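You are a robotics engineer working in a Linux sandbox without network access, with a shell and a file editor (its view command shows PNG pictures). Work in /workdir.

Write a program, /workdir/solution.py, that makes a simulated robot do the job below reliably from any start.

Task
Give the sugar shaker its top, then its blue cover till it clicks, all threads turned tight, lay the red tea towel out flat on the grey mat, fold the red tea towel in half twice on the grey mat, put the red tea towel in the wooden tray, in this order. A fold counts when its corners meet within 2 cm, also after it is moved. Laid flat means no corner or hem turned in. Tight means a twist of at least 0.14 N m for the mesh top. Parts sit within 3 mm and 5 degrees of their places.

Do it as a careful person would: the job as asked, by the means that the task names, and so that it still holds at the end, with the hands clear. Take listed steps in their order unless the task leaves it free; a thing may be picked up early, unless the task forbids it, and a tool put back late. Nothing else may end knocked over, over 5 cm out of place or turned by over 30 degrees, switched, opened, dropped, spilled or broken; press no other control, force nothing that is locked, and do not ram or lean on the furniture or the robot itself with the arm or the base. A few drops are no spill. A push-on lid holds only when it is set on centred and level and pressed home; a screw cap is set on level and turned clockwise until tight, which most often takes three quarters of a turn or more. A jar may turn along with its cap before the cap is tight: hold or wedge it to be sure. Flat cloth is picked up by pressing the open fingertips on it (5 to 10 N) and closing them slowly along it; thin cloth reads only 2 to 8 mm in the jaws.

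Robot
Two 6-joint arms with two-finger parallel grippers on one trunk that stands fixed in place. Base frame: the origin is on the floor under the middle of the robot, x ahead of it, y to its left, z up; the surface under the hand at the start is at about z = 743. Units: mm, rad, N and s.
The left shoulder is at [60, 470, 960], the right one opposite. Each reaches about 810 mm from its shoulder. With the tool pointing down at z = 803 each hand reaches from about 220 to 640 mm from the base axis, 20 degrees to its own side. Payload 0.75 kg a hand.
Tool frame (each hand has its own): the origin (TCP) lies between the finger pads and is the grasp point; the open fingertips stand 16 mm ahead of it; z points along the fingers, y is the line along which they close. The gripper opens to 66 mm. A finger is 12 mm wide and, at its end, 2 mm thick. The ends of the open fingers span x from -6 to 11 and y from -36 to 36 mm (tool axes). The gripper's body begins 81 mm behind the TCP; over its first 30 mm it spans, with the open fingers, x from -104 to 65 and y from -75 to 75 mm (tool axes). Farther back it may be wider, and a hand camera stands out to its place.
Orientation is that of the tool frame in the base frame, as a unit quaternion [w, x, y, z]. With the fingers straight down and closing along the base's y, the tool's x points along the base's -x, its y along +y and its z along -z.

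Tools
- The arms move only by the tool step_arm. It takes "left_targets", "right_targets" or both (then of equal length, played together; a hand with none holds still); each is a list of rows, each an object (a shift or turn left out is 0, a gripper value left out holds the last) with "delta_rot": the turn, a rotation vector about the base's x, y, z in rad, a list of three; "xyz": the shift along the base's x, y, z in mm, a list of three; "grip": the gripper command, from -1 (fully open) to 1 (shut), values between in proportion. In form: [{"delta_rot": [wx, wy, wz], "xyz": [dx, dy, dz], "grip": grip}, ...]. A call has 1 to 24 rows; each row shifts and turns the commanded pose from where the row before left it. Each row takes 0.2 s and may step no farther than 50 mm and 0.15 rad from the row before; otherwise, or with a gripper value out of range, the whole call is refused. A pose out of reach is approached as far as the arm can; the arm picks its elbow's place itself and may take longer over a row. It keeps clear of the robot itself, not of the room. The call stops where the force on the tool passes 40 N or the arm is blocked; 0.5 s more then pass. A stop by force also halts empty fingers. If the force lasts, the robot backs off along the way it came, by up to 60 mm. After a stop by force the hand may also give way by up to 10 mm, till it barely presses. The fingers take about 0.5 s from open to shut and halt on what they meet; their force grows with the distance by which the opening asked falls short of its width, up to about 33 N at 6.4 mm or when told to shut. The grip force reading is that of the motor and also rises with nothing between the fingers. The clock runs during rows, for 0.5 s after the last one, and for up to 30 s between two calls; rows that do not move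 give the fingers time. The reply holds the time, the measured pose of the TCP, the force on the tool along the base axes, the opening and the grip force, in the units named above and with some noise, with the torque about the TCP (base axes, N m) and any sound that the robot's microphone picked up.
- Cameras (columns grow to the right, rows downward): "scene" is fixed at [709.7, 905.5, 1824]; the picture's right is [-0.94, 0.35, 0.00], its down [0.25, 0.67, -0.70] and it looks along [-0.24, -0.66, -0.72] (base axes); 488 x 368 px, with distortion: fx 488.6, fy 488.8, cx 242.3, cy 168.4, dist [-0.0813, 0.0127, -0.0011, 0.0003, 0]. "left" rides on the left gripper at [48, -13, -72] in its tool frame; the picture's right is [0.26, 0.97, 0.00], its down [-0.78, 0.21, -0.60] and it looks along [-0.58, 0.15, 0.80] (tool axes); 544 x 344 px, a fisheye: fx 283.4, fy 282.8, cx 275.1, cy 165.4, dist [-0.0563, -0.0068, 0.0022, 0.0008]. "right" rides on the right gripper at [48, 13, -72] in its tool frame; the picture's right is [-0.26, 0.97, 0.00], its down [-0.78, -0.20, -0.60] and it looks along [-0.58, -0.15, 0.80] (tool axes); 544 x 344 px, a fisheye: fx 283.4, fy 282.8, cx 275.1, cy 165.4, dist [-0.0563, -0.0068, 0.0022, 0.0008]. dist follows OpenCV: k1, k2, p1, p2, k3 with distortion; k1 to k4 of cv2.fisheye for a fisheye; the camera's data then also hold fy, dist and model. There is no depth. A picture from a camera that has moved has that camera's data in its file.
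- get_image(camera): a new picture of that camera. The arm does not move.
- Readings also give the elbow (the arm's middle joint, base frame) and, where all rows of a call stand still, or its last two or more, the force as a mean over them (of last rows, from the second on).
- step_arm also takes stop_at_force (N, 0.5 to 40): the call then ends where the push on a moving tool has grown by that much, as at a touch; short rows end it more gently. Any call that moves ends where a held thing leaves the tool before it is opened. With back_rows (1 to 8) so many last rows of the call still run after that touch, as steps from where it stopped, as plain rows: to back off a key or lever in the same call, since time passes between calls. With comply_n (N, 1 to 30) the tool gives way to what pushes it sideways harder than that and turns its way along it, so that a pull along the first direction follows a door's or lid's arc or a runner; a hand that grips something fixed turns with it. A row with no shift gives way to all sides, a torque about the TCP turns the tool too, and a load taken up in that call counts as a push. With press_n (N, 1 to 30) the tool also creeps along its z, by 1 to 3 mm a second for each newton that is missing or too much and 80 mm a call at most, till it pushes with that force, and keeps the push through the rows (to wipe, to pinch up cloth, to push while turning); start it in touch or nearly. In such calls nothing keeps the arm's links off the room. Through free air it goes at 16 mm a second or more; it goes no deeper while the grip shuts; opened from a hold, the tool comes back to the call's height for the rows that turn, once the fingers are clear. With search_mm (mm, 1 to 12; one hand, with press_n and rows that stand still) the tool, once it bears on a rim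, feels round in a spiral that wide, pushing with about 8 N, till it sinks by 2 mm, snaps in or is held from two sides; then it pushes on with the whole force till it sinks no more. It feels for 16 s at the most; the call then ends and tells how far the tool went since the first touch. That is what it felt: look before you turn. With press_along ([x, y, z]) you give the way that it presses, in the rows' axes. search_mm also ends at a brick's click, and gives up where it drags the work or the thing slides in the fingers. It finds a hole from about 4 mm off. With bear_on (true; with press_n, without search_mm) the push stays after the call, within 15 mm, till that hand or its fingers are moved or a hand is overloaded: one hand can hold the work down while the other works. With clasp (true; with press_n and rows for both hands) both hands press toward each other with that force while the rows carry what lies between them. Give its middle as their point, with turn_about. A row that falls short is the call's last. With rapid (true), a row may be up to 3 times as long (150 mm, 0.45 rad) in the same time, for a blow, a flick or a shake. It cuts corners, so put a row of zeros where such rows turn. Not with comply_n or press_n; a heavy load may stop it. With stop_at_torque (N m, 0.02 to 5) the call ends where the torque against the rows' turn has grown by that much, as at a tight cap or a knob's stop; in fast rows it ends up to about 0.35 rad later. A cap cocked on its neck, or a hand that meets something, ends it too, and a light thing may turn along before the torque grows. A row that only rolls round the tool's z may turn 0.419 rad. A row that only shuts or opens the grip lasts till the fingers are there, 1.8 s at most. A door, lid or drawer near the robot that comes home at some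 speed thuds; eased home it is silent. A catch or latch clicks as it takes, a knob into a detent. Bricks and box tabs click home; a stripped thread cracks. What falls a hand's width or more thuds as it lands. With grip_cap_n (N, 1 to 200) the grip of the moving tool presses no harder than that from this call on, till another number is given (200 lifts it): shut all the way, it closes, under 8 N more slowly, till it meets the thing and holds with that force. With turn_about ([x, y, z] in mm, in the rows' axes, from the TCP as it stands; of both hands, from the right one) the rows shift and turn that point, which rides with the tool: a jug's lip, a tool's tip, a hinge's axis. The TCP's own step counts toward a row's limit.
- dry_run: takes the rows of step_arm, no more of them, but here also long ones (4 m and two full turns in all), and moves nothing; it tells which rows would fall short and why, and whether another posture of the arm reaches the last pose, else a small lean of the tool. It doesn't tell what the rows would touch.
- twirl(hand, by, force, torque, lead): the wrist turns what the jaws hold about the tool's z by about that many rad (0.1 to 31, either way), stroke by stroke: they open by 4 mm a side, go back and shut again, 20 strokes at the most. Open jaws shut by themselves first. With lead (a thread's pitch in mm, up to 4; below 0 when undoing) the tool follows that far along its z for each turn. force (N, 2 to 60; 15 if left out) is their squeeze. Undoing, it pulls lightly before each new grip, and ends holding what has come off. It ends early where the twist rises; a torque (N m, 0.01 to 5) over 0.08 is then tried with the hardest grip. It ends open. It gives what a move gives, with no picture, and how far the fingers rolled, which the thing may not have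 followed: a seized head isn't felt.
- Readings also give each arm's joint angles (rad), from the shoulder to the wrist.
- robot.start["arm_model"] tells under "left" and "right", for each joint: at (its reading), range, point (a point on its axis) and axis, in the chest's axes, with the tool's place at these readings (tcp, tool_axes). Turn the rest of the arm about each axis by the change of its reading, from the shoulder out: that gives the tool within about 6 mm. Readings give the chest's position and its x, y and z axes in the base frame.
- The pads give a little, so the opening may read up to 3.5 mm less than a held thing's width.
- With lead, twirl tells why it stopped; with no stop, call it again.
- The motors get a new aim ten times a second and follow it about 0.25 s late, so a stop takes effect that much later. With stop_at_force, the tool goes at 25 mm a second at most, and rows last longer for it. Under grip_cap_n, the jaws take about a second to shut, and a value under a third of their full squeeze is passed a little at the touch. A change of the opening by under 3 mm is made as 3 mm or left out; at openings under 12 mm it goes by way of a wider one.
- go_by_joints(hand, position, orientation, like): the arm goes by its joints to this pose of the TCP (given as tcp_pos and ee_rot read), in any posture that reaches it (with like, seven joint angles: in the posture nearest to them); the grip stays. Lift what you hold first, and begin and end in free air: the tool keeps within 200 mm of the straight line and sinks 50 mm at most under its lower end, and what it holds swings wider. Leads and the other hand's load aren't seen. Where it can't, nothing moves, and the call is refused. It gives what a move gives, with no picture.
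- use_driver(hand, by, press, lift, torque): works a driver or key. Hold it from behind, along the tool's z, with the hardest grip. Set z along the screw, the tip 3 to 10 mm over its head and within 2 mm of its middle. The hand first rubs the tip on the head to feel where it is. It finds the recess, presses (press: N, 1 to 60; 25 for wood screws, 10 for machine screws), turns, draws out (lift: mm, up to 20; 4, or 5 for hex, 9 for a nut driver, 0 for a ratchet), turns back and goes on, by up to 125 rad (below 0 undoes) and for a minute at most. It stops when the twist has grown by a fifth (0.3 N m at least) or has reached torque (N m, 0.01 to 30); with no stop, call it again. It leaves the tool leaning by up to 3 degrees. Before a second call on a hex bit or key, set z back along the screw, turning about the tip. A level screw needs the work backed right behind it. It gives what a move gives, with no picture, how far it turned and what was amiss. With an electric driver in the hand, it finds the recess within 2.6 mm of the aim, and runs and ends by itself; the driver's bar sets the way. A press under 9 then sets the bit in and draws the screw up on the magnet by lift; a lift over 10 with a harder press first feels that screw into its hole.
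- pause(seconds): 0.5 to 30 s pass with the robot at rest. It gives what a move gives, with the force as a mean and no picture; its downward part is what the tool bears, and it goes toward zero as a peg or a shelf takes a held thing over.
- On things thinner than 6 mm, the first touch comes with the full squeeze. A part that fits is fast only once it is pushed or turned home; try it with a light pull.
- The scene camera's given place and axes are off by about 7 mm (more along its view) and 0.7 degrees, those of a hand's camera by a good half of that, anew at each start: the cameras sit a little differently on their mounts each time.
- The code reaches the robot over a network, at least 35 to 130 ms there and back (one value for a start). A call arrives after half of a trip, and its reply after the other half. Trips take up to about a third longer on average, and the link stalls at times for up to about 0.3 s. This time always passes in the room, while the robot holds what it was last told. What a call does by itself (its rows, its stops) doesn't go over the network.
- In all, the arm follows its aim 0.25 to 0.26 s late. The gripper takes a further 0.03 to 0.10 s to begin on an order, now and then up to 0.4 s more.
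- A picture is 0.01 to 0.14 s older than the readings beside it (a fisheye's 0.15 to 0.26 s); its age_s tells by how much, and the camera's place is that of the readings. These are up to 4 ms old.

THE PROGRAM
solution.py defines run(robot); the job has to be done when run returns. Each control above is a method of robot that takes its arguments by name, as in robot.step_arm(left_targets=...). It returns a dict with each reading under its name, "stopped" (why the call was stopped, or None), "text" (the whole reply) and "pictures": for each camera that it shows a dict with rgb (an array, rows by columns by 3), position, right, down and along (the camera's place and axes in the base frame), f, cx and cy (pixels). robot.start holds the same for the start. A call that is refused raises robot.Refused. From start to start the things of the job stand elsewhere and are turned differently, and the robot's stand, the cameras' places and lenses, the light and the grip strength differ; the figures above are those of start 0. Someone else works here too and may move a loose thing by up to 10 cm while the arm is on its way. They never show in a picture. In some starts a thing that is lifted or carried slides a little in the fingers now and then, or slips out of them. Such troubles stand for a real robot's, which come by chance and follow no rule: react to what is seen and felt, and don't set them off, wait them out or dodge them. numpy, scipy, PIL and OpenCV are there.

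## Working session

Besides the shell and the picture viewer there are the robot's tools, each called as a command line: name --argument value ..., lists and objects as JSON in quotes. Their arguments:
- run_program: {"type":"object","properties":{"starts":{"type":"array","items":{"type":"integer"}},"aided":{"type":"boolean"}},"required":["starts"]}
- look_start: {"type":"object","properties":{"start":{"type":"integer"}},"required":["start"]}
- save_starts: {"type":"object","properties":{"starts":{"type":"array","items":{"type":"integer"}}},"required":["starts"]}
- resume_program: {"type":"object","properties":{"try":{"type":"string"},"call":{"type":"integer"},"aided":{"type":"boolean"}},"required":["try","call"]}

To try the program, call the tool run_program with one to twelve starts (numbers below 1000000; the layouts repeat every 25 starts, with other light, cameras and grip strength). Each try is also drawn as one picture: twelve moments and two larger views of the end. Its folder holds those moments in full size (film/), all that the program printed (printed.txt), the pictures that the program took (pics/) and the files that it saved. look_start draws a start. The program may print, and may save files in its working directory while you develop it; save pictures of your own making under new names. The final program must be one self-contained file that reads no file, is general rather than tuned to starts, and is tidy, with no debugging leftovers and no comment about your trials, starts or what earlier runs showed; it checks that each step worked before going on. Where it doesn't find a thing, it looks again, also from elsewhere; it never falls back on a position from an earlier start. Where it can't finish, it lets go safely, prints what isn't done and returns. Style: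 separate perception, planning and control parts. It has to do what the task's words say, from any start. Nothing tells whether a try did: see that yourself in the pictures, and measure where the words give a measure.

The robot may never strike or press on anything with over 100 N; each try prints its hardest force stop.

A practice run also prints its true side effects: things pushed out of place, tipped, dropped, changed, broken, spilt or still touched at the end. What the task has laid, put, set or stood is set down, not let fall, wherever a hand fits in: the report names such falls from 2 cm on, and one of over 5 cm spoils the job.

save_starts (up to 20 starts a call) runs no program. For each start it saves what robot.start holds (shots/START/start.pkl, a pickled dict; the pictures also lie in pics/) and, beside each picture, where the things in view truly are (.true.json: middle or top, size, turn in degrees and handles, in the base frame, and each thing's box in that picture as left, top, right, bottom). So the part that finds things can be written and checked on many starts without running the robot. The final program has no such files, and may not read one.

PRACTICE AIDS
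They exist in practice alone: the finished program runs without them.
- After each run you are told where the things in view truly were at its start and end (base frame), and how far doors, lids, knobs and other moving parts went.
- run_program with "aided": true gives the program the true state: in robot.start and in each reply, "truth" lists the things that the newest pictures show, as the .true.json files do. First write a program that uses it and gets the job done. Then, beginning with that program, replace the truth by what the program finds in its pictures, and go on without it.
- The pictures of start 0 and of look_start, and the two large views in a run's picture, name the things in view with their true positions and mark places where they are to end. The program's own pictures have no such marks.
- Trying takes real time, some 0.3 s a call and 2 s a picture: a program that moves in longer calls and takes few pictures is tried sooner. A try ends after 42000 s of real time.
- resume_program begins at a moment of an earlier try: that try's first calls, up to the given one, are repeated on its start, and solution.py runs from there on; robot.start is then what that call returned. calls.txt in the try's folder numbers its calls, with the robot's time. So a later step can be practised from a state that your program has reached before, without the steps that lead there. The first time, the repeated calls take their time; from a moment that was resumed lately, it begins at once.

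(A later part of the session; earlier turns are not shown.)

```bash
cd /workdir && cat src/60_setup.py src/65_shaker.py
```

```text
# ======================================================================================
# Planning: getting ready
# ======================================================================================

TRAVEL_Z = 960.0
CAMERA_LEAN = 0.64


def rest_pose(hand):
    return tool_pose([340.0, SIDE[hand] * 600.0, 1020.0], SIDE[hand] * 0.3)


def viewing_pose(rig, hand, eye, target, azimuth):
    """The tool pose that puts its camera at the eye, aimed at the target, with the fingers toward the azimuth."""
    along = unit(np.asarray(target, float) - eye)
    right = unit(np.cross(level_direction(azimuth), along))
    camera = frame(eye, np.array([right, np.cross(along, right), along]).T)
    return camera @ inverse(rig.calibration.seats[hand])


def facing(hand, tip, lean, inward=np.pi / 2):
    """A pose in which the hand points from its own side toward the other hand's."""
    return tip_pose(tip, tool_pose(np.zeros(3), -SIDE[hand] * inward, lean))


def nearest_hand(rig, point):
    return min(HANDS, key=lambda hand: rig.arms[hand].distance(point))


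def overlooking(rig, hand, target, height, swing=0.0, ahead=0.3):
    """A pose for a picture of a place on the table; the camera aims past it by a share of its height."""
    arm = rig.arms[hand]
    azimuth = arm.bearing(target) + swing
    target = at_height(target, MAT_Z)
    for setback in (0.35, 0.6, 0.9, 1.3):
        eye = target + height * (UP - setback * level_direction(azimuth))
        pose = viewing_pose(rig, hand, eye, target + ahead * height * level_direction(azimuth), azimuth)
        if arm.reaches(pose):
            break
    return pose


def look_down(rig, targets, height, swing=0.0, ahead=0.3):
    """Pictures from above of one place for each hand."""
    rig.move({hand: overlooking(rig, hand, target, height, swing, ahead) for hand, target in targets.items()},
             grip=OPEN, rest=3)
    return [rig.look(hand) for hand in targets]


def look_twice(rig, hand, target, height):
    """Two pictures of one place that make up for what the fingers hide."""
    return [look_down(rig, {hand: target}, height, swing, ahead)[0] for swing, ahead in ((-0.4, 0.1), (0.4, 0.4))]


def rise(rig, hands, z=TRAVEL_Z - 40):
    """Lifts hands to a height, drawing them back where the reach asks, and unwinds their wrists."""
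    lifts = {}
    for hand in hands:
        arm = rig.arms[hand]
        lift = shifted(arm.pose, UP * max(z - arm.position[2], 0))
        while arm.chain.solve(lift, arm.joints)[1] > 0.5 and arm.distance(lift[:3, 3]) > 500:
            lift = shifted(lift, -15 * level_direction(arm.bearing(lift[:3, 3])))
        lifts[hand] = lift
    if any(pose_gap(lifts[hand], rig.arms[hand].pose)[0] > 5 for hand in hands):
        rig.move(lifts, speed=200.0)
    for hand in hands:
        if abs(rig.arms[hand].joints[5]) > 1.6 and abs(rig.arms[hand].joints[3]) < 0.8:
            rig.roll(hand, -rig.arms[hand].joints[5])


def retire(rig, hands):
    """Lifts hands and takes them out to their sides, in the usual posture."""
    hands = [hand for hand in hands if pose_gap(rig.arms[hand].pose, rest_pose(hand))[0] > 25]
    if hands:
        rise(rig, hands)
        rig.move({hand: rest_pose(hand) for hand in hands}, speed=240.0)
    for hand in hands:
        if abs(rig.arms[hand].joints[3]) > 1.5 or pose_gap(rig.arms[hand].pose, rest_pose(hand))[1] > 0.3:
            rig.untangle(hand, rest_pose(hand))


def calibrate(rig):
    """Finds the mat and calibrates the arms and cameras on it."""
    calibration = rig.calibration
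    retire(rig, HANDS)
    shots = [rig.shot("scene")]
    calibration.mat = find_mat([shots[0][1]])
    if calibration.mat is None:
        rig.move({hand: tool_pose([330.0, SIDE[hand] * 260.0, 1080.0], -SIDE[hand] * 1.1) for hand in HANDS}, rest=2)
        calibration.mat = find_mat([rig.shot(hand)[1] for hand in HANDS])
    if calibration.mat is None:
        raise Failure("the grey mat was not found")
    centre = at_height(calibration.mat, MAT_Z)
    stations = [(0, 330, 330, 0.0), (-170, 290, 250, 0.5), (-220, 170, 330, 0.0), (-150, 170, 210, -0.5),
                (-70, 210, 320, -0.6), (-40, 240, 200, 0.0), (20, 300, 250, 0.4)]
    for x, y, z, twist in stations:
        goals = {}
        for hand in HANDS:
            eye = centre + [x, SIDE[hand] * (y + 20), z]
            target = centre + [0.2 * x, 0.2 * SIDE[hand] * y, 0]
            goals[hand] = viewing_pose(rig, hand, eye, target, heading(target - eye) + SIDE[hand] * twist)
        rig.move(goals, speed=240.0, rest=3)
        shots += [rig.shot(hand) for hand in HANDS]
    agreeing = np.array(calibration.fit(shots))
    if min(np.median(agreeing[1::2]), np.median(agreeing[2::2])) < 20:
        raise Failure("the hand cameras could not be calibrated on the mat")


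# ======================================================================================
# Planning: finding and moving the shaker's parts
# ======================================================================================

CARRY_HEIGHT = 30.0


def foot_at(rig, part, point):
    """The place of the part's foot when it stands at this point of the table or the mat."""
    local = carry(inverse(mat_frame(rig.calibration.mat)), at_height(point, 0))
    return at_height(point, part.level + (MAT_Z if np.all(np.abs(local[:2]) < MAT_SIZE / 2 + 10) else TABLE_Z))


def search_targets(rig, parts, hints):
    """Where to look for a part: the hints, what the scene camera suggests, then the rest of the table."""
    yield from hints
    retire(rig, HANDS)
    scene = rig.look("scene")
    for pair in zip(*(spot_part([scene], part, TABLE_AREA)[:2] for part in (TOP if parts[0] is CAN else parts[0], parts[0]))):
        yield from pair
    for x, y in itertools.product((660.0, 420.0), (-300.0, 300.0, -100.0, 100.0, -500.0, 500.0)):
        yield np.array([x, y, TABLE_Z])


def find_part(rig, parts, hints):
    """Looks for one of the parts; gives which it is and the place of its foot."""
    searched = []
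    for target in search_targets(rig, parts, hints):
        if any(length((target - done)[:2]) < 90 for done in searched):
            continue
        for _ in range(2):
            hand = nearest_hand(rig, target)
            if rig.arms[hand].distance(target) > 830:
                break
            searched.append(target)
            retire(rig, [other(hand)])
            rise(rig, [hand], 890.0)
            match = match_parts([look_down(rig, {hand: target}, 270.0, swing)[0] for swing in (-0.25, 0.25)], parts, target)
            if match is None:
                break
            part, target, sure = match
            if sure:
                return part, foot_at(rig, part, target)
    raise Failure(f"the {parts[0].name} was not found")


def measure_part(cameras, part, foot, spread=(4, 4, 1.5)):
    pose, score = fit_part(cameras, part, foot, spread)
    if score < GOOD_FIT:
        raise Failure(f"the {part.name} is not where it was")
    return pose


def grasp_pose(part, foot, axes):
    """The fingers on both sides of a part, their ends its grip depth below its top."""
    axes = axes[:3, :3]
    pad, lowest = axes @ [min(5.0, 0.5 + 15 * abs(axes[2, 0])), 0.0, 9.0], (axes @ [10.0, 0.0, 15.5])[2]
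    return frame(at_height(foot - pad, foot[2] + part.height - part.grip_depth - lowest), axes)


def holds_part(arm):
    return 50.0 < arm.opening < 58.0


def seat_in_hand(rig, hand, part, seat):
    """The place of a held part's foot in the tool's frame, measured anew, and its tilt."""
    if not holds_part(rig.arms[hand]):
        raise Failure(f"the {part.name} slipped out of the fingers")
    camera, tool = rig.look(hand, hide_arms=False), rig.arms[hand].pose
    pose = measure_part([camera], part, carry(tool, seat), (4, 4, 5, 0.04, 0.04))
    return carry(inverse(tool), pose[:3, 3]), np.arccos(pose[2, 2])


def close_on_part(rig, hand, part, foot, axes):
    """Centres the open fingers on the part between them and shuts them; gives its foot in the tool's frame."""
    arm = rig.arms[hand]
    foot = at_height(measure_part([rig.look(hand)], part, foot)[:3, 3], foot[2])
    if pose_gap(arm.pose, grasp_pose(part, foot, axes))[0] > 2.0:
        rig.settle({hand: grasp_pose(part, foot, axes)}, tolerance=2.0, speed=50.0)
    seat = carry(inverse(arm.pose), foot) * [1, 0, 1]
    rig.hold_still([hand], [SHUT, None])
    if not holds_part(arm):
        raise Failure(f"the fingers missed the {part.name}")
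    return seat


def grip_part(rig, hand, part, foot, axes, roll=0.0):
    """Takes hold of a part after close looks; gives the place of its foot in the tool's frame."""
    back = -axes[:3, 2]
    clear = part.grip_depth / back[2]
    rig.move({hand: shifted(grasp_pose(part, foot, axes), (clear + 70) * back)}, grip=OPEN, speed=240.0)
    if roll:
        rig.roll(hand, roll)
        axes = axes[:3, :3] @ turn(roll * UP)
    rig.move({hand: shifted(grasp_pose(part, foot, axes), (clear + 14) * back)}, speed=120.0, rest=3)
    foot = at_height(measure_part([rig.look(hand)], part, foot)[:3, 3], foot[2])
    pose = grasp_pose(part, foot, axes)
    rig.settle({hand: shifted(pose, (clear + 8) * back)}, speed=60.0)
    rig.move({hand: pose}, speed=60.0, rest=2)
    if pose_gap(rig.arms[hand].pose, pose)[0] > 7:
        raise Failure(f"the fingers did not get round the {part.name}")
    return close_on_part(rig, hand, part, foot, axes)


def holding(axes, seat, foot):
    """The pose with these axes that brings a held part's foot to a place."""
    return frame(foot - axes[:3, :3] @ seat, axes[:3, :3])


def carry_part(rig, hand, part, route, **options):
    rig.move({hand: route}, **options)
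    if not holds_part(rig.arms[hand]):
        raise Failure(f"the {part.name} slipped out of the fingers")


def release_part(rig, hand, part):
    arm = rig.arms[hand]
    rig.hold_still([hand], [OPEN])
    back = -arm.pose[:3, 2]
    rig.move({hand: shifted(arm.pose, (part.grip_depth / back[2] + 20) * back)}, speed=100.0, rest=2)


def set_down(rig, hand, part, seat, foot):
    axes = rig.arms[hand].pose
    rig.move({hand: holding(axes, seat, foot + 8 * UP)}, speed=80.0, rest=1)
    rig.move({hand: holding(axes, seat, foot - 1.5 * UP)}, speed=40.0, rest=2)
    release_part(rig, hand, part)


def carrying_route(rig, arm, part, foot, goal):
    """Three places, round what lies beside the mat, and the tool's axes at them, with the least lean that reaches them all."""
    near, far = sorted((foot, goal), key=lambda place: place[0])
    mat = rig.calibration.mat
    corner = np.array([min(far[0], mat[0] + 160), mat[1] + SIDE[arm.hand] * 205, max(near[2], far[2])])
    if (far[1] - corner[1]) * (near[1] - corner[1]) > 0:
        corner = (near + far) / 2
    for lean in np.arange(0.0, 1.15, 0.05):
        ends = [arm.bearing(near) + SIDE[arm.hand] * 0.7 * (lean > 0.5), arm.bearing(far)]
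        route = [(place, tool_pose(np.zeros(3), azimuth, lean))
                 for place, azimuth in zip((near, corner, far), np.linspace(*ends, 3))]
        if all(arm.reaches(shifted(grasp_pose(part, *station), z * UP)) for station in route for z in (0, 45)):
            return route if near is foot else route[::-1]
    raise Failure(f"the {part.name} is out of reach")


def move_part(rig, part, foot, goal):
    """Carries a part low over the table and sets it down."""
    hand = nearest_hand(rig, max((foot, goal), key=lambda place: abs(place[1])))
    arm = rig.arms[hand]
    retire(rig, [other(hand)])
    rise(rig, [hand], 890.0)
    first, *route = carrying_route(rig, arm, part, foot, goal)
    seat = grip_part(rig, hand, part, *first)
    carry_part(rig, hand, part, shifted(arm.pose, CARRY_HEIGHT * UP), speed=100.0)
    carry_part(rig, hand, part, [holding(axes, seat, place + CARRY_HEIGHT * UP) for place, axes in route], speed=150.0, rest=3)
    set_down(rig, hand, part, seat_in_hand(rig, hand, part, seat)[0], goal)


def put_back(rig):
    """Lowers what a hand still holds onto whatever is under it, lets go and lifts the hands."""
    for arm in sorted(rig.arms.values(), key=lambda arm: (holds_part(arm), -arm.pose[2, 2])):
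        if holds_part(arm) and not holds_part(rig.arms[other(arm.hand)]):
            for _ in range(3):
                before = arm.position[2]
                rig.hold_still([arm.hand], [None] * 12, press_n=5.0, press_along=[0.0, 0.0, -1.0])
                if before - arm.position[2] < 4:
                    break
            rig.move({arm.hand: arm.pose})
        if arm.opening < FULL_OPENING - 3:
            rig.hold_still([arm.hand], [OPEN])
        if arm.position[2] < 890:
            rig.move({arm.hand: shifted(arm.pose, -60 * arm.pose[:3, 2])}, speed=100.0)
    rise(rig, HANDS, 900.0)


def persist(rig, step, tries, recover=put_back):
    """Runs a step until it works; the step is told how many tries have failed."""
    for count in range(tries):
        try:
            return step(count)
        except Failure as failure:
            print("Setback:", failure)
            with contextlib.suppress(Failure):
                recover(rig)
            if count == tries - 1:
                raise


def fetch_part(rig, parts, goal, hints=()):
    """Finds one of the parts and stands it at the goal; gives which it is, its foot and where it was found."""
    found, hints = [], list(hints)

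    def step(count):
        if count:
            hints[:0] = [arm.position for arm in rig.arms.values() if abs(arm.position[1]) < 560] + found[-1:]
        part, foot = find_part(rig, parts, hints)
        found.append(foot)
        if length((foot - goal)[:2]) > 12:
            move_part(rig, part, foot, foot_at(rig, part, goal))
            foot = foot_at(rig, part, goal)
        return part, foot, found[0]

    return persist(rig, step, 4)


# ======================================================================================
# Planning: assembling the shaker
# ======================================================================================

WOUND_BACK = -2.75
TIGHT_TORQUE = 0.3
SCREWING_LIFT = 48.0
DRIFT_PER_NEWTON = 0.38


def work_place(rig):
    """A place on the mat that both hands reach from straight above."""
    return np.array([rig.calibration.mat[0] - MAT_SIZE[0] / 2 + 55, 0.0, MAT_Z])


def staging_place(rig, hand):
    mat = rig.calibration.mat
    return np.array([work_place(rig)[0] + 50, np.clip(SIDE[hand] * 150, mat[1] - 195, mat[1] + 195), MAT_Z])


def upright(arm, point):
    return tool_pose(np.zeros(3), arm.bearing(point))


def return_part(rig, hand, part, seat, foot):
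    """Takes a part that is held over the shaker back to where it stood."""
    arm = rig.arms[hand]
    if holds_part(arm):
        high = MAT_Z + COVER_ON_TOP.level + 40
        rig.move({hand: [holding(arm.pose, seat, at_height(place, high)) for place in (carry(arm.pose, seat), foot)]
                  + [holding(arm.pose, seat, foot + CARRY_HEIGHT * UP)]}, speed=150.0)


def set_on(rig, hand, part, foot, base, base_foot, roll=0.0):
    """Takes a part from straight above and sets it centred on the base part; gives its foot in the tool's frame."""
    arm = rig.arms[hand]
    seat = grip_part(rig, hand, part, foot, upright(arm, foot), roll)
    axes, mouth = arm.pose, base_foot + base.height * UP
    sideways = axes[:3, 1] * np.sign(axes[:3, 1] @ (foot - mouth))
    try:
        carry_part(rig, hand, part, holding(axes, seat, at_height(foot, mouth[2] + 30)), speed=150.0)
        cameras = []
        for side in (1, -1):
            carry_part(rig, hand, part, holding(axes, seat, mouth + 35 * UP + 68 * side * sideways - 8 * axes[:3, 0]),
                       speed=150.0, rest=3)
            cameras.append(rig.look(hand))
            cameras[-1].mask(carry(arm.pose, seat) + [32 * level_direction(angle) + z * UP for angle in np.arange(0, 6.2, 0.4)
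                                                      for z in (-3, part.height + 3)])
        mouth = measure_part(cameras, base, base_foot, (8, 8, 1.5))[:3, 3] + base.height * UP
        carry_part(rig, hand, part, holding(axes, seat, mouth + 25 * UP), speed=120.0, rest=3)
        seat, tilt = seat_in_hand(rig, hand, part, seat)
        if tilt > 0.14 or length(seat[:2]) > 5:
            raise Failure(f"the {part.name} slid in the fingers")
    except Failure:
        return_part(rig, hand, part, seat, foot)
        raise
    rig.settle({hand: holding(axes, seat, mouth + 8 * UP)}, tolerance=1.0, speed=60.0)
    rig.move({hand: holding(axes, seat, mouth - 4 * UP)}, speed=30.0)
    return seat


def steady_can(rig, helper, axis):
    """Takes the lifted can from the side; gives the poses by which the hand can leave again."""
    grip = frame(at_height(axis, MAT_Z + SCREWING_LIFT + 36), facing(helper, np.zeros(3), 1.5)[:3, :3])
    grip = shifted(grip, -4 * grip[:3, 2])
    ready = shifted(grip, -85 * grip[:3, 2])
    away = shifted(ready, [0, SIDE[helper] * 60, 110])
    rig.move({helper: [away, ready]}, grip=OPEN, speed=240.0)
    rig.settle({helper: shifted(grip, -50 * grip[:3, 2])}, tolerance=2.0, speed=100.0)
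    rig.move({helper: grip}, speed=80.0)
    rig.hold_still([helper], [SHUT, None])
    return [ready, away]


def screwing_stroke(rig, hand, seat):
    """Takes a new hold of the top and turns it; gives its foot in the tool's frame and whether it is tight."""
    arm = rig.arms[hand]
    foot, place = carry(arm.pose, seat), arm.position
    rig.hold_still([hand], [OPEN])
    rig.roll(hand, WOUND_BACK - arm.joints[5])
    rig.move({hand: frame(place, arm.pose[:3, :3])}, speed=50.0, rest=2)
    foot = measure_part([rig.look(hand, hide_arms=False)], TOP, foot, (3, 3, 5, 0.04, 0.04))[:3, 3]
    rig.settle({hand: grasp_pose(TOP, foot, upright(arm, foot)[:3, :3] @ turn(WOUND_BACK * UP))}, tolerance=2.0, speed=50.0)
    seat = carry(inverse(arm.pose), foot) * [1, 0, 1]
    rig.hold_still([hand], [SHUT, None])
    if not holds_part(arm):
        raise Failure("the fingers missed the mesh top")
    rig.roll(hand, -2 * WOUND_BACK, 0.15, stop_at_torque=TIGHT_TORQUE / 2)
    for _ in range(40):
        if arm.moment[2] > TIGHT_TORQUE or arm.joints[5] > -WOUND_BACK - 0.1:
            break
        rig.roll(hand, 0.03)
    return seat, arm.moment[2] > TIGHT_TORQUE


def screw_on_top(rig, base, foot, hints):
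    """Starts the top on the standing can, lifts both, and turns it tight while the other hand holds the can."""
    hand, helper = "right", "left"
    arm, staging = rig.arms[hand], staging_place(rig, hand)
    if base is CAN:
        seat = set_on(rig, hand, TOP, fetch_part(rig, [TOP], staging, hints)[1], CAN, foot, WOUND_BACK)
    else:
        retire(rig, [helper])
        seat = grip_part(rig, hand, TOP, foot, upright(arm, foot), WOUND_BACK)
    rig.hold_still([hand], [None] * 3, press_n=6.0)
    rig.roll(hand, -2 * WOUND_BACK, 0.25, press_n=6.0)
    carry_part(rig, hand, TOP, shifted(arm.pose, SCREWING_LIFT * UP), speed=80.0, rest=2)
    way_out = steady_can(rig, helper, carry(arm.pose, seat))
    caught, tight = holds_part(rig.arms[helper]), False
    for _ in range(3 * caught):
        seat, tight = screwing_stroke(rig, hand, seat)
        if tight:
            break
    rig.hold_still([helper], [OPEN])
    rig.move({helper: way_out})
    if not caught:
        return_part(rig, hand, TOP, seat, staging)
    if not tight:
        raise Failure("the mesh top did not screw tight")
    foot = foot_at(rig, TOP_ON_CAN, foot)
    set_down(rig, hand, TOP, seat_in_hand(rig, hand, TOP, seat)[0], foot)
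    pose = measure_part([rig.look(hand)], TOP, foot, (4, 4, 5, 0.04, 0.04))
    if pose[2, 3] > foot[2] + 4.5:
        raise Failure("the mesh top does not sit down on the can")
    return foot_at(rig, TOP_ON_CAN, pose[:3, 3])


def press_till_click(rig, hand, foot):
    """Presses the cover's middle with two fingertips, harder and harder, till it is heard to click."""
    arm, face = rig.arms[hand], foot + COVER.height * UP
    axes, outward = upright(arm, face), level_direction(arm.bearing(face))
    rig.settle({hand: tip_pose(face + 12 * UP, axes)}, grip=grip_for(30.0), speed=80.0)
    rig.move({hand: tip_pose(face - UP, axes)}, speed=40.0)
    for force in (10.0, 15.0, 20.0, 25.0, 30.0):
        rows = [{"xyz": (-DRIFT_PER_NEWTON * 5.0 / 2 * outward).tolist()}] * 2 + [{"xyz": [0.0, 0.0, 0.0]}] * 3
        rig.send({hand: rows}, press_n=force)
        if rig.clicked:
            break
    rig.move({hand: arm.pose})
    rig.move({hand: shifted(arm.pose, 25 * UP)}, speed=80.0)
    rig.hold_still([hand], [OPEN])


def click_on_cover(rig, base, foot):
    hand = "left"
    arm = rig.arms[hand]
    if base is TOP_ON_CAN:
        cover = fetch_part(rig, [COVER], staging_place(rig, hand))[1]
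        rig.clicked = False
        seat = set_on(rig, hand, COVER, cover, TOP, foot)
    else:
        retire(rig, [other(hand)])
        rig.clicked = False
        seat = grip_part(rig, hand, COVER._replace(grip_depth=22.0), foot, upright(arm, foot), 1.2)
    rig.hold_still([hand], [None] * 4, press_n=8.0)
    foot = foot_at(rig, COVER_ON_TOP, carry(arm.pose, seat))
    rig.move({hand: arm.pose})
    release_part(rig, hand, COVER)
    if not rig.clicked:
        foot = measure_part([rig.look(hand)], COVER, foot + UP, (4, 4, 5, 0.04, 0.04))[:3, 3]
        press_till_click(rig, hand, foot)
    if not rig.clicked:
        raise Failure("the blue cover did not click")
    return foot_at(rig, COVER_ON_TOP, foot)


def assemble_shaker(rig):
    """Assembles the shaker on the mat and stands it where its can was found."""
    place = work_place(rig)
    _, can, home = fetch_part(rig, [CAN], place)

    def shaker(parts, foot, count):
        """Its uppermost part and that part's foot; after a setback it is looked for and brought back."""
        return fetch_part(rig, parts, place, [place])[:2] if count else (parts[0], foot)

    try:
        top = persist(rig, lambda count: screw_on_top(rig, *shaker([CAN, TOP_ON_CAN], can, count),
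                                                      [staging_place(rig, "right")] * (count > 0) + [home]), 4)
        persist(rig, lambda count: click_on_cover(rig, *shaker([TOP_ON_CAN, COVER_ON_TOP], top, count)), 4)
    finally:
        fetch_part(rig, [COVER_ON_TOP, TOP_ON_CAN, CAN], home, [place])
```

```bash
cd /workdir && cat src/20_cloth_vision.py src/30_part_vision.py src/68_cloth.py
```

```text
# ======================================================================================
# Perception: the towel
# ======================================================================================

def redness(camera):
    """How far each pixel's hue lies toward the towel's red; about 0 for the table, the mat and the wood."""
    red, green, blue = np.log(cv2.GaussianBlur(camera.rgb, (0, 0), 0.7) + 10.0).transpose(2, 0, 1)
    hue = red + blue - 2 * green
    plain = (np.abs(hue) < 0.09) & (green > np.log(80.0))
    hue = hue - (np.median(hue[plain]) if plain.any() else 0.0)
    return np.where((red > green + 0.05) & (red > np.log(45.0)), hue, 0.0).astype(np.float32)


Corner = collections.namedtuple("Corner", "tip inward bluntness")


class ClothMap:
    """The towel's footprint; nearer cameras count far more."""

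    STEP = 1.5

    def __init__(self, cameras, z=MAT_Z + 2):
        self.cameras, self.grid = cameras, Grid(TABLE_AREA, self.STEP)
        points = np.dstack([self.grid.xy, np.full(self.grid.xy.shape[:2], z)])
        votes = np.zeros(points.shape[:2])
        for camera in cameras:
            pixels, nearness = camera.project(points), (200 / length(points - camera.position)) ** 6
            valid, hue = camera.sees(pixels), sample(redness(camera), pixels)
            red = cv2.morphologyEx((hue > 0.1).astype(np.uint8), cv2.MORPH_OPEN, disc(1)) & valid
            cloth = cv2.morphologyEx(red, cv2.MORPH_CLOSE, disc(7))
            votes += cv2.erode(valid.astype(np.uint8), disc(3)) * nearness * (2.0 * cloth - 1)
        contours = cv2.findContours((votes > 0).astype(np.uint8), cv2.RETR_EXTERNAL, cv2.CHAIN_APPROX_NONE)[0]
        if not contours:
            raise Failure("the red towel is not in sight")
        contour = max(contours, key=cv2.contourArea)
        self.mask = cv2.drawContours(np.zeros(votes.shape, np.uint8), [contour], 0, 1, -1)
        beside_bare = cv2.dilate((votes < 0).astype(np.uint8), disc(2))[contour[:, 0, 1], contour[:, 0, 0]] > 0
        self.outline = self.grid.place(contour[beside_bare, 0])
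        self.share = self.mask.sum() * self.STEP ** 2 / TOWEL_SIZE.prod()
        self.depths = cv2.distanceTransform(self.mask, cv2.DIST_L2, 5) * self.STEP

    @property
    def centre(self):
        return self.grid.xy[self.mask > 0].mean(0)

    def depth(self, points):
        """How far inside the footprint these points lie."""
        return sample(self.depths, self.grid.cell(points))

    def dent(self, place, size):
        """How far the outline reaches into a rectangle at the most."""
        inside = np.abs((self.outline - place[:2, 3]) @ place[:2, :2])
        return np.min(size / 2 - inside, axis=1).max()

    def corner(self, near, inward, within=70.0):
        """The outline's tip near a point, the direction that halves it, and its gap to where its hems would meet."""
        close = self.outline[length(self.outline - near[:2]) < within]
        if len(close) < 20:
            raise Failure("a corner of the towel is not where it was expected")
        inward, bluntness = unit(inward[:2]), within
        for _ in range(3):
            reach = close @ inward
            tip = close[reach < reach.min() + 2].mean(0)
            offsets = self.outline - tip
            ring, side = np.abs(length(offsets) - 50) < 25, offsets @ [-inward[1], inward[0]]
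            hems = [offsets[ring & (sign * side > 0)].astype(np.float32) for sign in (1, -1)]
            if min(map(len, hems)) < 10:
                break
            lines = np.array([cv2.fitLine(hem, cv2.DIST_HUBER, 0, 0.01, 0.01).reshape(2, 2) for hem in hems])
            along = lines[:, 0] * np.sign(np.sum(lines[:, 0] * lines[:, 1], 1))[:, None]
            normals = along[:, ::-1] * [1, -1]
            meeting = np.linalg.lstsq(normals, np.sum(normals * lines[:, 1], 1), rcond=None)[0]
            inward, bluntness = unit(along.sum(0) + 0.01 * inward), length(offsets - meeting).min()
        return Corner(tip, inward, bluntness)

    def corners(self):
        """The four corners, by end (1 is far from the robot, -1 near) and by the hand on whose side they lie."""
        box = cv2.boxPoints(cv2.minAreaRect(self.grid.xy[self.mask > 0].astype(np.float32)))
        corners = {}
        for end, hand in itertools.product((1, -1), HANDS):
            index = np.argmax((box - box.mean(0)) @ [end / np.ptp(box[:, 0]), SIDE[hand] / np.ptp(box[:, 1])])
            sides = unit(box[[index - 1, index - 3]] - box[index])
            nearest = self.outline[np.argmin(length(self.outline - box[index]))]
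            corners[end, hand] = self.corner(nearest, sides.sum(0), 70.0)
        return corners


def fit_rectangle(corners, size):
    """The frame of the rectangle of this size that fits four corners best, and how far one lies off its place at the most."""
    tips = np.array([at_height(corner.tip, MAT_Z) for corner in corners.values()])
    ideal = np.array([[end * size[0] / 2, SIDE[hand] * size[1] / 2, 0.0] for end, hand in corners])
    place = frame(tips.mean(0), turn(np.arctan2(np.cross(ideal, tips)[:, 2].sum(), np.sum(ideal * tips)) * UP))
    return place, length(carry(place, ideal) - tips).max()


def side_lengths(corners):
    """Of four corners: the lengths of the two sides that lead away from the robot, and of the two others."""
    return (np.array([length(corners[1, hand].tip - corners[-1, hand].tip) for hand in HANDS]),
            np.array([length(corners[end, "left"].tip - corners[end, "right"].tip) for end in (1, -1)]))


def stripes_along(camera, start, end, inward):
    """The share of the pattern's contrast, in a band inside a hem, that stays the same along that hem."""
    shade, best = np.log(camera.rgb[..., 1] + 10), 0.0
    for slant in np.linspace(-12, 12, 7):
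        line = np.linspace(start - slant * inward, end + slant * inward, 60)
        band = line[:, None] + np.arange(8.0, 66.0, 2.0)[:, None] * inward
        pixels = camera.project(np.dstack([band, np.full(band.shape[:2], MAT_Z + 5)]))
        values, valid = sample(shade, pixels), camera.sees(pixels)
        if valid.mean() > 0.5:
            values = (values - values[valid].mean()) * valid
            best = max(best, np.var(values.mean(0)) / (np.var(values) + 1e-9) / valid.mean())
    return best


def lowest_tip(camera, grip):
    """A guess at the lowest point of the towel that hangs from the grip and its width just above, or None."""
    step, across = 1.5, unit(np.cross(grip - camera.position, UP))
    drop, side = np.meshgrid(np.arange(0.0, grip[2] - MAT_Z, step), np.arange(-180.0, 180.0, step), indexing="ij")
    points = grip + side[..., None] * across - drop[..., None] * UP
    pixels = camera.project(points)
    valid = camera.sees(pixels)
    red = cv2.morphologyEx((valid & (sample(redness(camera), pixels) > 0.1)).astype(np.uint8), cv2.MORPH_OPEN,
                           np.ones((3, 1), np.uint8))
    _, labels, stats, _ = cv2.connectedComponentsWithStats(cv2.morphologyEx(red, cv2.MORPH_CLOSE, disc(5)))
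    towel = (labels > 0) & (stats[labels, cv2.CC_STAT_AREA] > 400)
    if not towel.any():
        return None
    rows, columns = np.nonzero(towel)
    row, column = rows.max(), int(np.median(columns[rows >= rows.max() - 1]))
    if row + 5 > len(valid) or not valid[row:row + 5, max(column - 4, 0):column + 5].all():
        return None
    _, parts = cv2.connectedComponents(towel[max(row - 17, 0):row + 1].astype(np.uint8))
    own = parts[-1][towel[row]][0]
    return points[row, column], step * np.sum(parts[0] == own)


def meeting_point(eyes, guesses):
    """The point nearest to the lines of sight from the eyes through the guesses, as low as the lowest line passes."""
    eyes, guesses = np.array(eyes), np.array(guesses)
    rays, distances = unit(guesses - eyes), length(guesses - eyes)
    weights = (np.eye(3) - 0.999 * rays[:, :, None] * rays[:, None]) / distances[:, None, None] ** 2
    point = np.linalg.solve(weights.sum(0), np.einsum("nij,nj->i", weights, guesses))
    return at_height(point, np.min(eyes[:, 2] + rays[:, 2] * length(point - eyes)))


def sheet_heading(headings, widths):
    """The heading of an upright sheet that looks this wide along these headings."""
    candidates = np.radians(np.arange(0.0, 180.0, 3.0))
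    shown = np.abs(np.sin(np.array(headings) - candidates[:, None]))
    return candidates[np.argmax(shown @ widths / length(shown))]


# ======================================================================================
# Perception: the tray
# ======================================================================================

def spot_tray(cameras, step):
    """The frame of the middle of the tray's floor, with x along its length, or None."""
    grid = Grid(TABLE_AREA, step)
    votes = np.zeros(grid.xy.shape[:2])
    for camera in cameras:
        colours, valid = grid.view(camera, TRAY_RIM_Z)
        red, green, blue = np.log((colours + 5) / table_white(camera)).transpose(2, 0, 1)
        wood = (green - blue > 0.15) & (red - green > 0.05) & (red - green < 1.5 * (green - blue)) & (red > -1.5)
        red_cloth = ((red + blue - 2 * green > 0.2) & (red - green > 0.3)).astype(np.uint8)
        covered = cv2.morphologyEx(cv2.morphologyEx(red_cloth, cv2.MORPH_OPEN, disc(1)), cv2.MORPH_CLOSE, disc(13 / step))
        votes += valid * np.where(covered, 0.3, 2.0 * wood - 1)
    votes = np.clip(votes, -1, 1)
    x, y, angle, score = best_rectangle(grid, votes, -votes, TRAY_SIZE, 15.0, np.radians(np.arange(-44, 45, 2)))
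    return frame([x, y, TRAY_FLOOR_Z], turn(angle * UP)) if score > 0.4 else None

# ======================================================================================
# Perception: the shaker's parts
# ======================================================================================

# A rim of a round part has a radius, a height, a weight in a fit, and a slope by which it stands out from what rises
# above it, which decides how much of its far side shows. A stretch of wall has a radius, two heights and a weight.
# The level is that of the part's foot over the table; blueness and brightness are ranges for its upper face.
Part = collections.namedtuple("Part", "name height level grip_depth blueness brightness rims walls")
CAN = Part("shaker can", 82.0, 0.0, 32.0, (-0.2, 0.2), (-0.45, 9.0),
           [(22.8, 82.0, 3.0, 99.0), (24.0, 72.0, 1.5, 0.1), (27.0, 69.3, 1.5, 0.0), (27.0, 0.5, 0.7, -0.2)],
           [(24.0, 73.0, 80.0, 4.0), (27.0, 56.0, 67.0, 3.0), (27.0, 40.0, 55.0, 3.0), (27.0, 15.0, 38.0, 3.0)])
TOP = Part("mesh top", 21.0, 0.0, 18.5, (-0.22, 0.22), (-1.6, -0.15),
           [(23.2, 21.0, 2.0, 99.0), (28.0, 0.0, 1.5, 0.0), (28.0, 12.5, 1.0, 0.5), (24.4, 20.0, 1.0, 1.2),
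            (24.4, 13.0, 1.0, 0.0)], [(28.0, 1.0, 11.5, 2.0), (24.4, 14.0, 19.5, 1.0)])
COVER = Part("blue cover", 13.0, 0.0, 10.5, (0.22, 9.0), (-9.0, 9.0),
             [(27.5, 12.5, 2.0, 99.0), (28.0, 0.0, 1.5, 0.0)], [(28.0, 1.0, 11.5, 2.0)])
TOP_ON_CAN = TOP._replace(level=72.5, grip_depth=32.0)
COVER_ON_TOP = COVER._replace(level=85.0, grip_depth=32.0)
GOOD_FIT = 0.43


class PartView:
    """How well the outline of a part, put at trial places, agrees with the edges in one picture."""

    ARCS = 16

    def __init__(self, camera, part):
        self.camera, self.part = camera, part
        logs = np.log(camera.rgb + 20.0)
        logs -= np.median(logs[logs.min(2) >= np.percentile(logs.min(2), 90)], axis=0)
        self.blueness, self.brightness = cv2.GaussianBlur(logs[..., 2] - logs[..., 0], (0, 0), 0.5), logs.mean(2)
        self.shade = self.blueness if part.blueness[0] > 0 else self.brightness
        self.slopes = {}

    def slope(self, blur):
        blur = round(blur, 1)
        if blur not in self.slopes:
            self.slopes[blur] = blur * np.dstack(np.gradient(cv2.GaussianBlur(self.shade, (0, 0), blur))[::-1])
        return self.slopes[blur]

    def rim_arcs(self, feet, density):
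        """For each foot, short arcs of the rims as seen from it, and the weights of those that face the camera."""
        rims = np.repeat(np.array(self.part.rims), self.ARCS, 0)[:, :, None]
        angles = np.tile(np.linspace(0, 2 * np.pi, self.ARCS * density, endpoint=False), len(self.part.rims))
        outward = np.stack([np.cos(angles), np.sin(angles), 0 * angles], 1).reshape(-1, density, 3)
        arcs = rims[:, 0, None] * outward + rims[:, 1, None] * UP
        sight = (self.camera.position - feet)[:, None] - arcs.mean(1)
        shows = np.sum(sight * outward.mean(1), -1) > -rims[:, 3, 0] * sight[..., 2] + 8.0
        return np.broadcast_to(arcs, (len(feet),) + arcs.shape), shows * rims[:, 2, 0]

    def wall_lines(self, feet, density):
        """The same for the walls' outlines."""
        walls = np.repeat(np.array(self.part.walls), 2, 0)
        sight = (self.camera.position - feet)[:, None, :2]
        share = walls[:, 0] / length(sight)
        angles = np.arctan2(sight[..., 1], sight[..., 0]) + np.arccos(np.minimum(share, 1)) * np.resize([1, -1], len(walls))
        lines = (walls[:, :1] * np.stack([np.cos(angles), np.sin(angles), 0 * angles], -1))[:, :, None]
        steepness = (self.camera.position - feet)[:, 2:] - walls[:, 2]
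        return (lines + np.linspace(walls[:, 1], walls[:, 2], density).T[..., None] * UP,
                (share < 0.8) * walls[:, 3] / np.hypot(1, steepness / length(sight)))

    def agreement(self, places, blur_mm, density):
        """Edge strength and weight of the outline in view, for rows of x, y, z and, optionally, two tilts."""
        camera, feet = self.camera, places[:, :3]
        model, weight = (np.concatenate(pair, 1) for pair in zip(self.rim_arcs(feet, density), self.wall_lines(feet, density)))
        if places.shape[1] > 3:
            model = model + np.cross(np.pad(places[:, 3:], ((0, 0), (0, 1)))[:, None, None], model)
        pixels = camera.project(feet[:, None, None] + model)
        weight = weight * camera.sees(pixels).all(-1)
        along = unit(np.gradient(pixels, axis=2))
        distance = np.median(length(camera.position - feet - self.part.height * UP))
        slope = sample(self.slope(max(0.8, blur_mm * camera.focal[0] / distance)), pixels)
        edge = np.abs(np.mean(slope[..., 0] * along[..., 1] - slope[..., 1] * along[..., 0], -1))
        strength = (edge / (length(slope).mean(-1) + 0.003)) ** 4 * np.minimum(edge / 0.1, 1.0) ** 0.25
        return np.sum(strength * weight, 1), weight.sum(1)

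    def face(self, feet):
        """For each foot: whether the part's upper face is in view, has its hue, and has its usual brightness."""
        spots = np.array([[0, 0, 0], [13, 0, 0], [-13, 0, 0], [0, 13, 0], [0, -13, 0]]) + self.part.height * UP
        pixels = self.camera.project(feet[:, None] + spots)
        tests = [self.camera.sees(pixels).sum(1) >= 4]
        for image, (low, high) in ((self.blueness, self.part.blueness), (self.brightness, self.part.brightness)):
            value = np.median(sample(image, pixels), axis=1)
            tests.append(tests[-1] & (value > low) & (value < high))
        return np.array(tests)


def part_scores(views, places, blur_mm, density):
    strength, weight = np.sum([view.agreement(places, blur_mm, density) for view in views], axis=0)
    return strength / np.maximum(weight, 1.2 * PartView.ARCS * views[0].part.rims[0][2])


def spot_part(cameras, part, area):
    """The likeliest places of the part's foot in an area, the best first."""
    views, grid = [PartView(camera, part) for camera in cameras], Grid(area, 3.0)
    places = np.dstack([grid.xy, np.full(grid.xy.shape[:2], TABLE_Z + 1 + part.level)]).reshape(-1, 3)
    _, likely, usual = np.any([view.face(places) for view in views], axis=0)
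    scores = np.zeros(len(places), np.float32)
    for batch in np.array_split(np.flatnonzero(likely), 1 + likely.sum() // 4000) if likely.any() else []:
        scores[batch] = part_scores(views, places[batch], 1.5, 2)
    scores = (scores + 0.06 * usual).reshape(grid.xy.shape[:2])
    peaks = np.flatnonzero((scores == cv2.dilate(scores, disc(6))) & (scores > 0))
    return places[peaks[np.argsort(-scores.flat[peaks])]]


def fit_part(cameras, part, guess, spread):
    """The part's frame near a guess at its foot, and its score; the spread is of x, y, z and, if given, two tilts."""
    views = [PartView(camera, part) for camera in cameras]
    spread = np.array(spread, float)
    guess = place = np.r_[guess, np.zeros(len(spread) - 3)]
    steps = np.array([1.0, 1.0, 1.0, 0.03, 0.03])[:len(spread)]
    reaches = [np.arange(-int(2.5 * size / step), int(2.5 * size / step) + 1) * step
               for size, step in zip(spread, (1.5, 1.5, 3.0, 1.0, 1.0))]
    moves = np.array(list(itertools.product(*reaches)))
    near = np.array(list(itertools.product((0, -1, 1), repeat=len(spread)))) * steps
    for moves, blur in [(moves, 1.0)] + [(near * size, max(0.7 * size, 0.3)) for size in np.repeat([1.0, 0.5, 0.2], 4)]:
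        places = place + moves
        scores = part_scores(views, places, blur, 5)
        place = places[np.argmax(scores - 0.005 * np.sum(((places - guess) / spread) ** 2, 1))]
    score = part_scores(views, place[None], 0.6, 5)[0]
    return frame(place[:3], turn(np.pad(place[3:], (0, 6 - len(place))))), score


def match_parts(cameras, parts, target):
    """Which of the parts shows best near a target: the part, its foot and whether all pictures show it; or None."""
    area, matches = np.repeat(target[:2], 2) + [-170, 170, -200, 200], []
    for part in parts:
        views = [PartView(camera, part) for camera in cameras]
        for place in spot_part(cameras, part, area)[:4]:
            pose, score = fit_part(cameras, part, place, (3, 3, 2))
            in_view, hue, usual = np.mean([view.face(pose[None, :3, 3])[:, 0] for view in views], axis=0)
            if hue > 0 and score + 0.08 * (usual - 0.4) > GOOD_FIT:
                matches.append((score + 0.1 * (in_view + usual), part, pose[:3, 3], in_view == 1))
    return max(matches, key=lambda match: match[0])[1:] if matches else None

# ======================================================================================
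# Planning: handling cloth
# ======================================================================================

PINCH_FORCE = 7.0
THINNEST_GRIP = 0.8
DOWN = [0.0, 0.0, -1.0]


def holds_cloth(arm):
    return THINNEST_GRIP < arm.opening < 25.0


def through(*stations):
    return {hand: [station[hand] for station in stations] for hand in stations[0]}


def pinch_pose(arm, point, closing):
    """Both fingertips on the table round a point, closing along a heading; None if out of reach."""
    azimuth = min(closing + np.pi / 2, closing - np.pi / 2, key=lambda angle: abs(wrap(angle - arm.bearing(point))))
    for lean in np.arange(0.0, 0.85, 0.05):
        pose = tip_pose(at_height(point, MAT_Z + 2), tool_pose(np.zeros(3), azimuth, lean))
        if arm.reaches(pose) and arm.reaches(shifted(pose, 50 * UP)):
            return pose
    return None


def pinch_inside(cloth, arm, opening):
    """The pinch nearest to the middle of the towel that has both fingertips well on the cloth."""
    closing = arm.bearing(cloth.centre) + np.pi / 2
    offsets = np.mgrid[-90:91:3.0, -90:91:3.0].reshape(2, -1).T
    pads = np.array(list(itertools.product((-opening / 2, 0, opening / 2), (-4, 4))))
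    depth = cloth.depth(cloth.centre + offsets[:, None] + pads @ turn(closing * UP)[:2, :2].T).min(1)
    return pinch_pose(arm, cloth.centre + offsets[np.argmin(length(offsets) + 5 * np.clip(12 - depth, 0, None))], closing)


def slide_fingers(rig, shifts, start, end, force, count=10):
    """Changes the opening slowly while the fingertips press down and each hand makes its shift."""
    openings = np.linspace(start, end, count + 1)[1:]
    rig.send({hand: [{"xyz": (shift / count + 0.001 * UP).tolist(), "grip": grip_for(opening)} for opening in openings]
              + [{"xyz": [0.0, 0.0, 0.0]}] * 2 for hand, shift in shifts.items()}, press_n=force, press_along=DOWN)


def touch_down(rig, poses, opening, force):
    """Sets the fingertips on the cloth and presses."""
    if any(pose is None for pose in poses.values()):
        raise Failure("the towel lies out of reach")
    rig.move({hand: shifted(pose, 50 * UP) for hand, pose in poses.items()}, grip=grip_for(opening))
    rig.settle({hand: shifted(pose, 15 * UP) for hand, pose in poses.items()}, tolerance=2.5, speed=120.0)
    rig.move(poses, speed=60.0)
    rig.hold_still(list(poses), [None] * 3, press_n=force, press_along=DOWN)


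def pinch(rig, poses, opening, force=PINCH_FORCE, shifts=None):
    """Presses the open fingertips on the cloth and closes them slowly along it; lets go again unless all hands hold it."""
    hands = list(poses)
    touch_down(rig, poses, opening, force)
    slide_fingers(rig, shifts or dict.fromkeys(hands, np.zeros(3)), opening, 0.0, force)
    rig.hold_still(hands, [grip_for(max(rig.arms[hand].opening for hand in hands) + 4), SHUT, None])
    held = all(holds_cloth(rig.arms[hand]) for hand in hands)
    if not held:
        let_go(rig, hands, opening)
    return held


def carry_cloth(rig, goals, holding, speed=170.0, **options):
    """A move that fails if one of the holding hands loses the towel."""
    reply = rig.move(goals, speed=speed, **options)
    if not all(holds_cloth(rig.arms[hand]) for hand in holding):
        raise Failure("the towel slipped out of the fingers")
    if reply["stopped"]:
        rig.move({hand: goal[-1] if isinstance(goal, list) else goal for hand, goal in goals.items()}, speed=speed)


def lifted(rig, hands, height):
    return {hand: rig.arms[hand].leaned(rig.arms[hand].tip + height * UP, rig.arms[hand].pose) for hand in hands}


def let_go(rig, hands, opening):
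    rig.hold_still(hands, [grip_for(opening)])
    rig.move(lifted(rig, hands, 80.0), speed=120.0)
```

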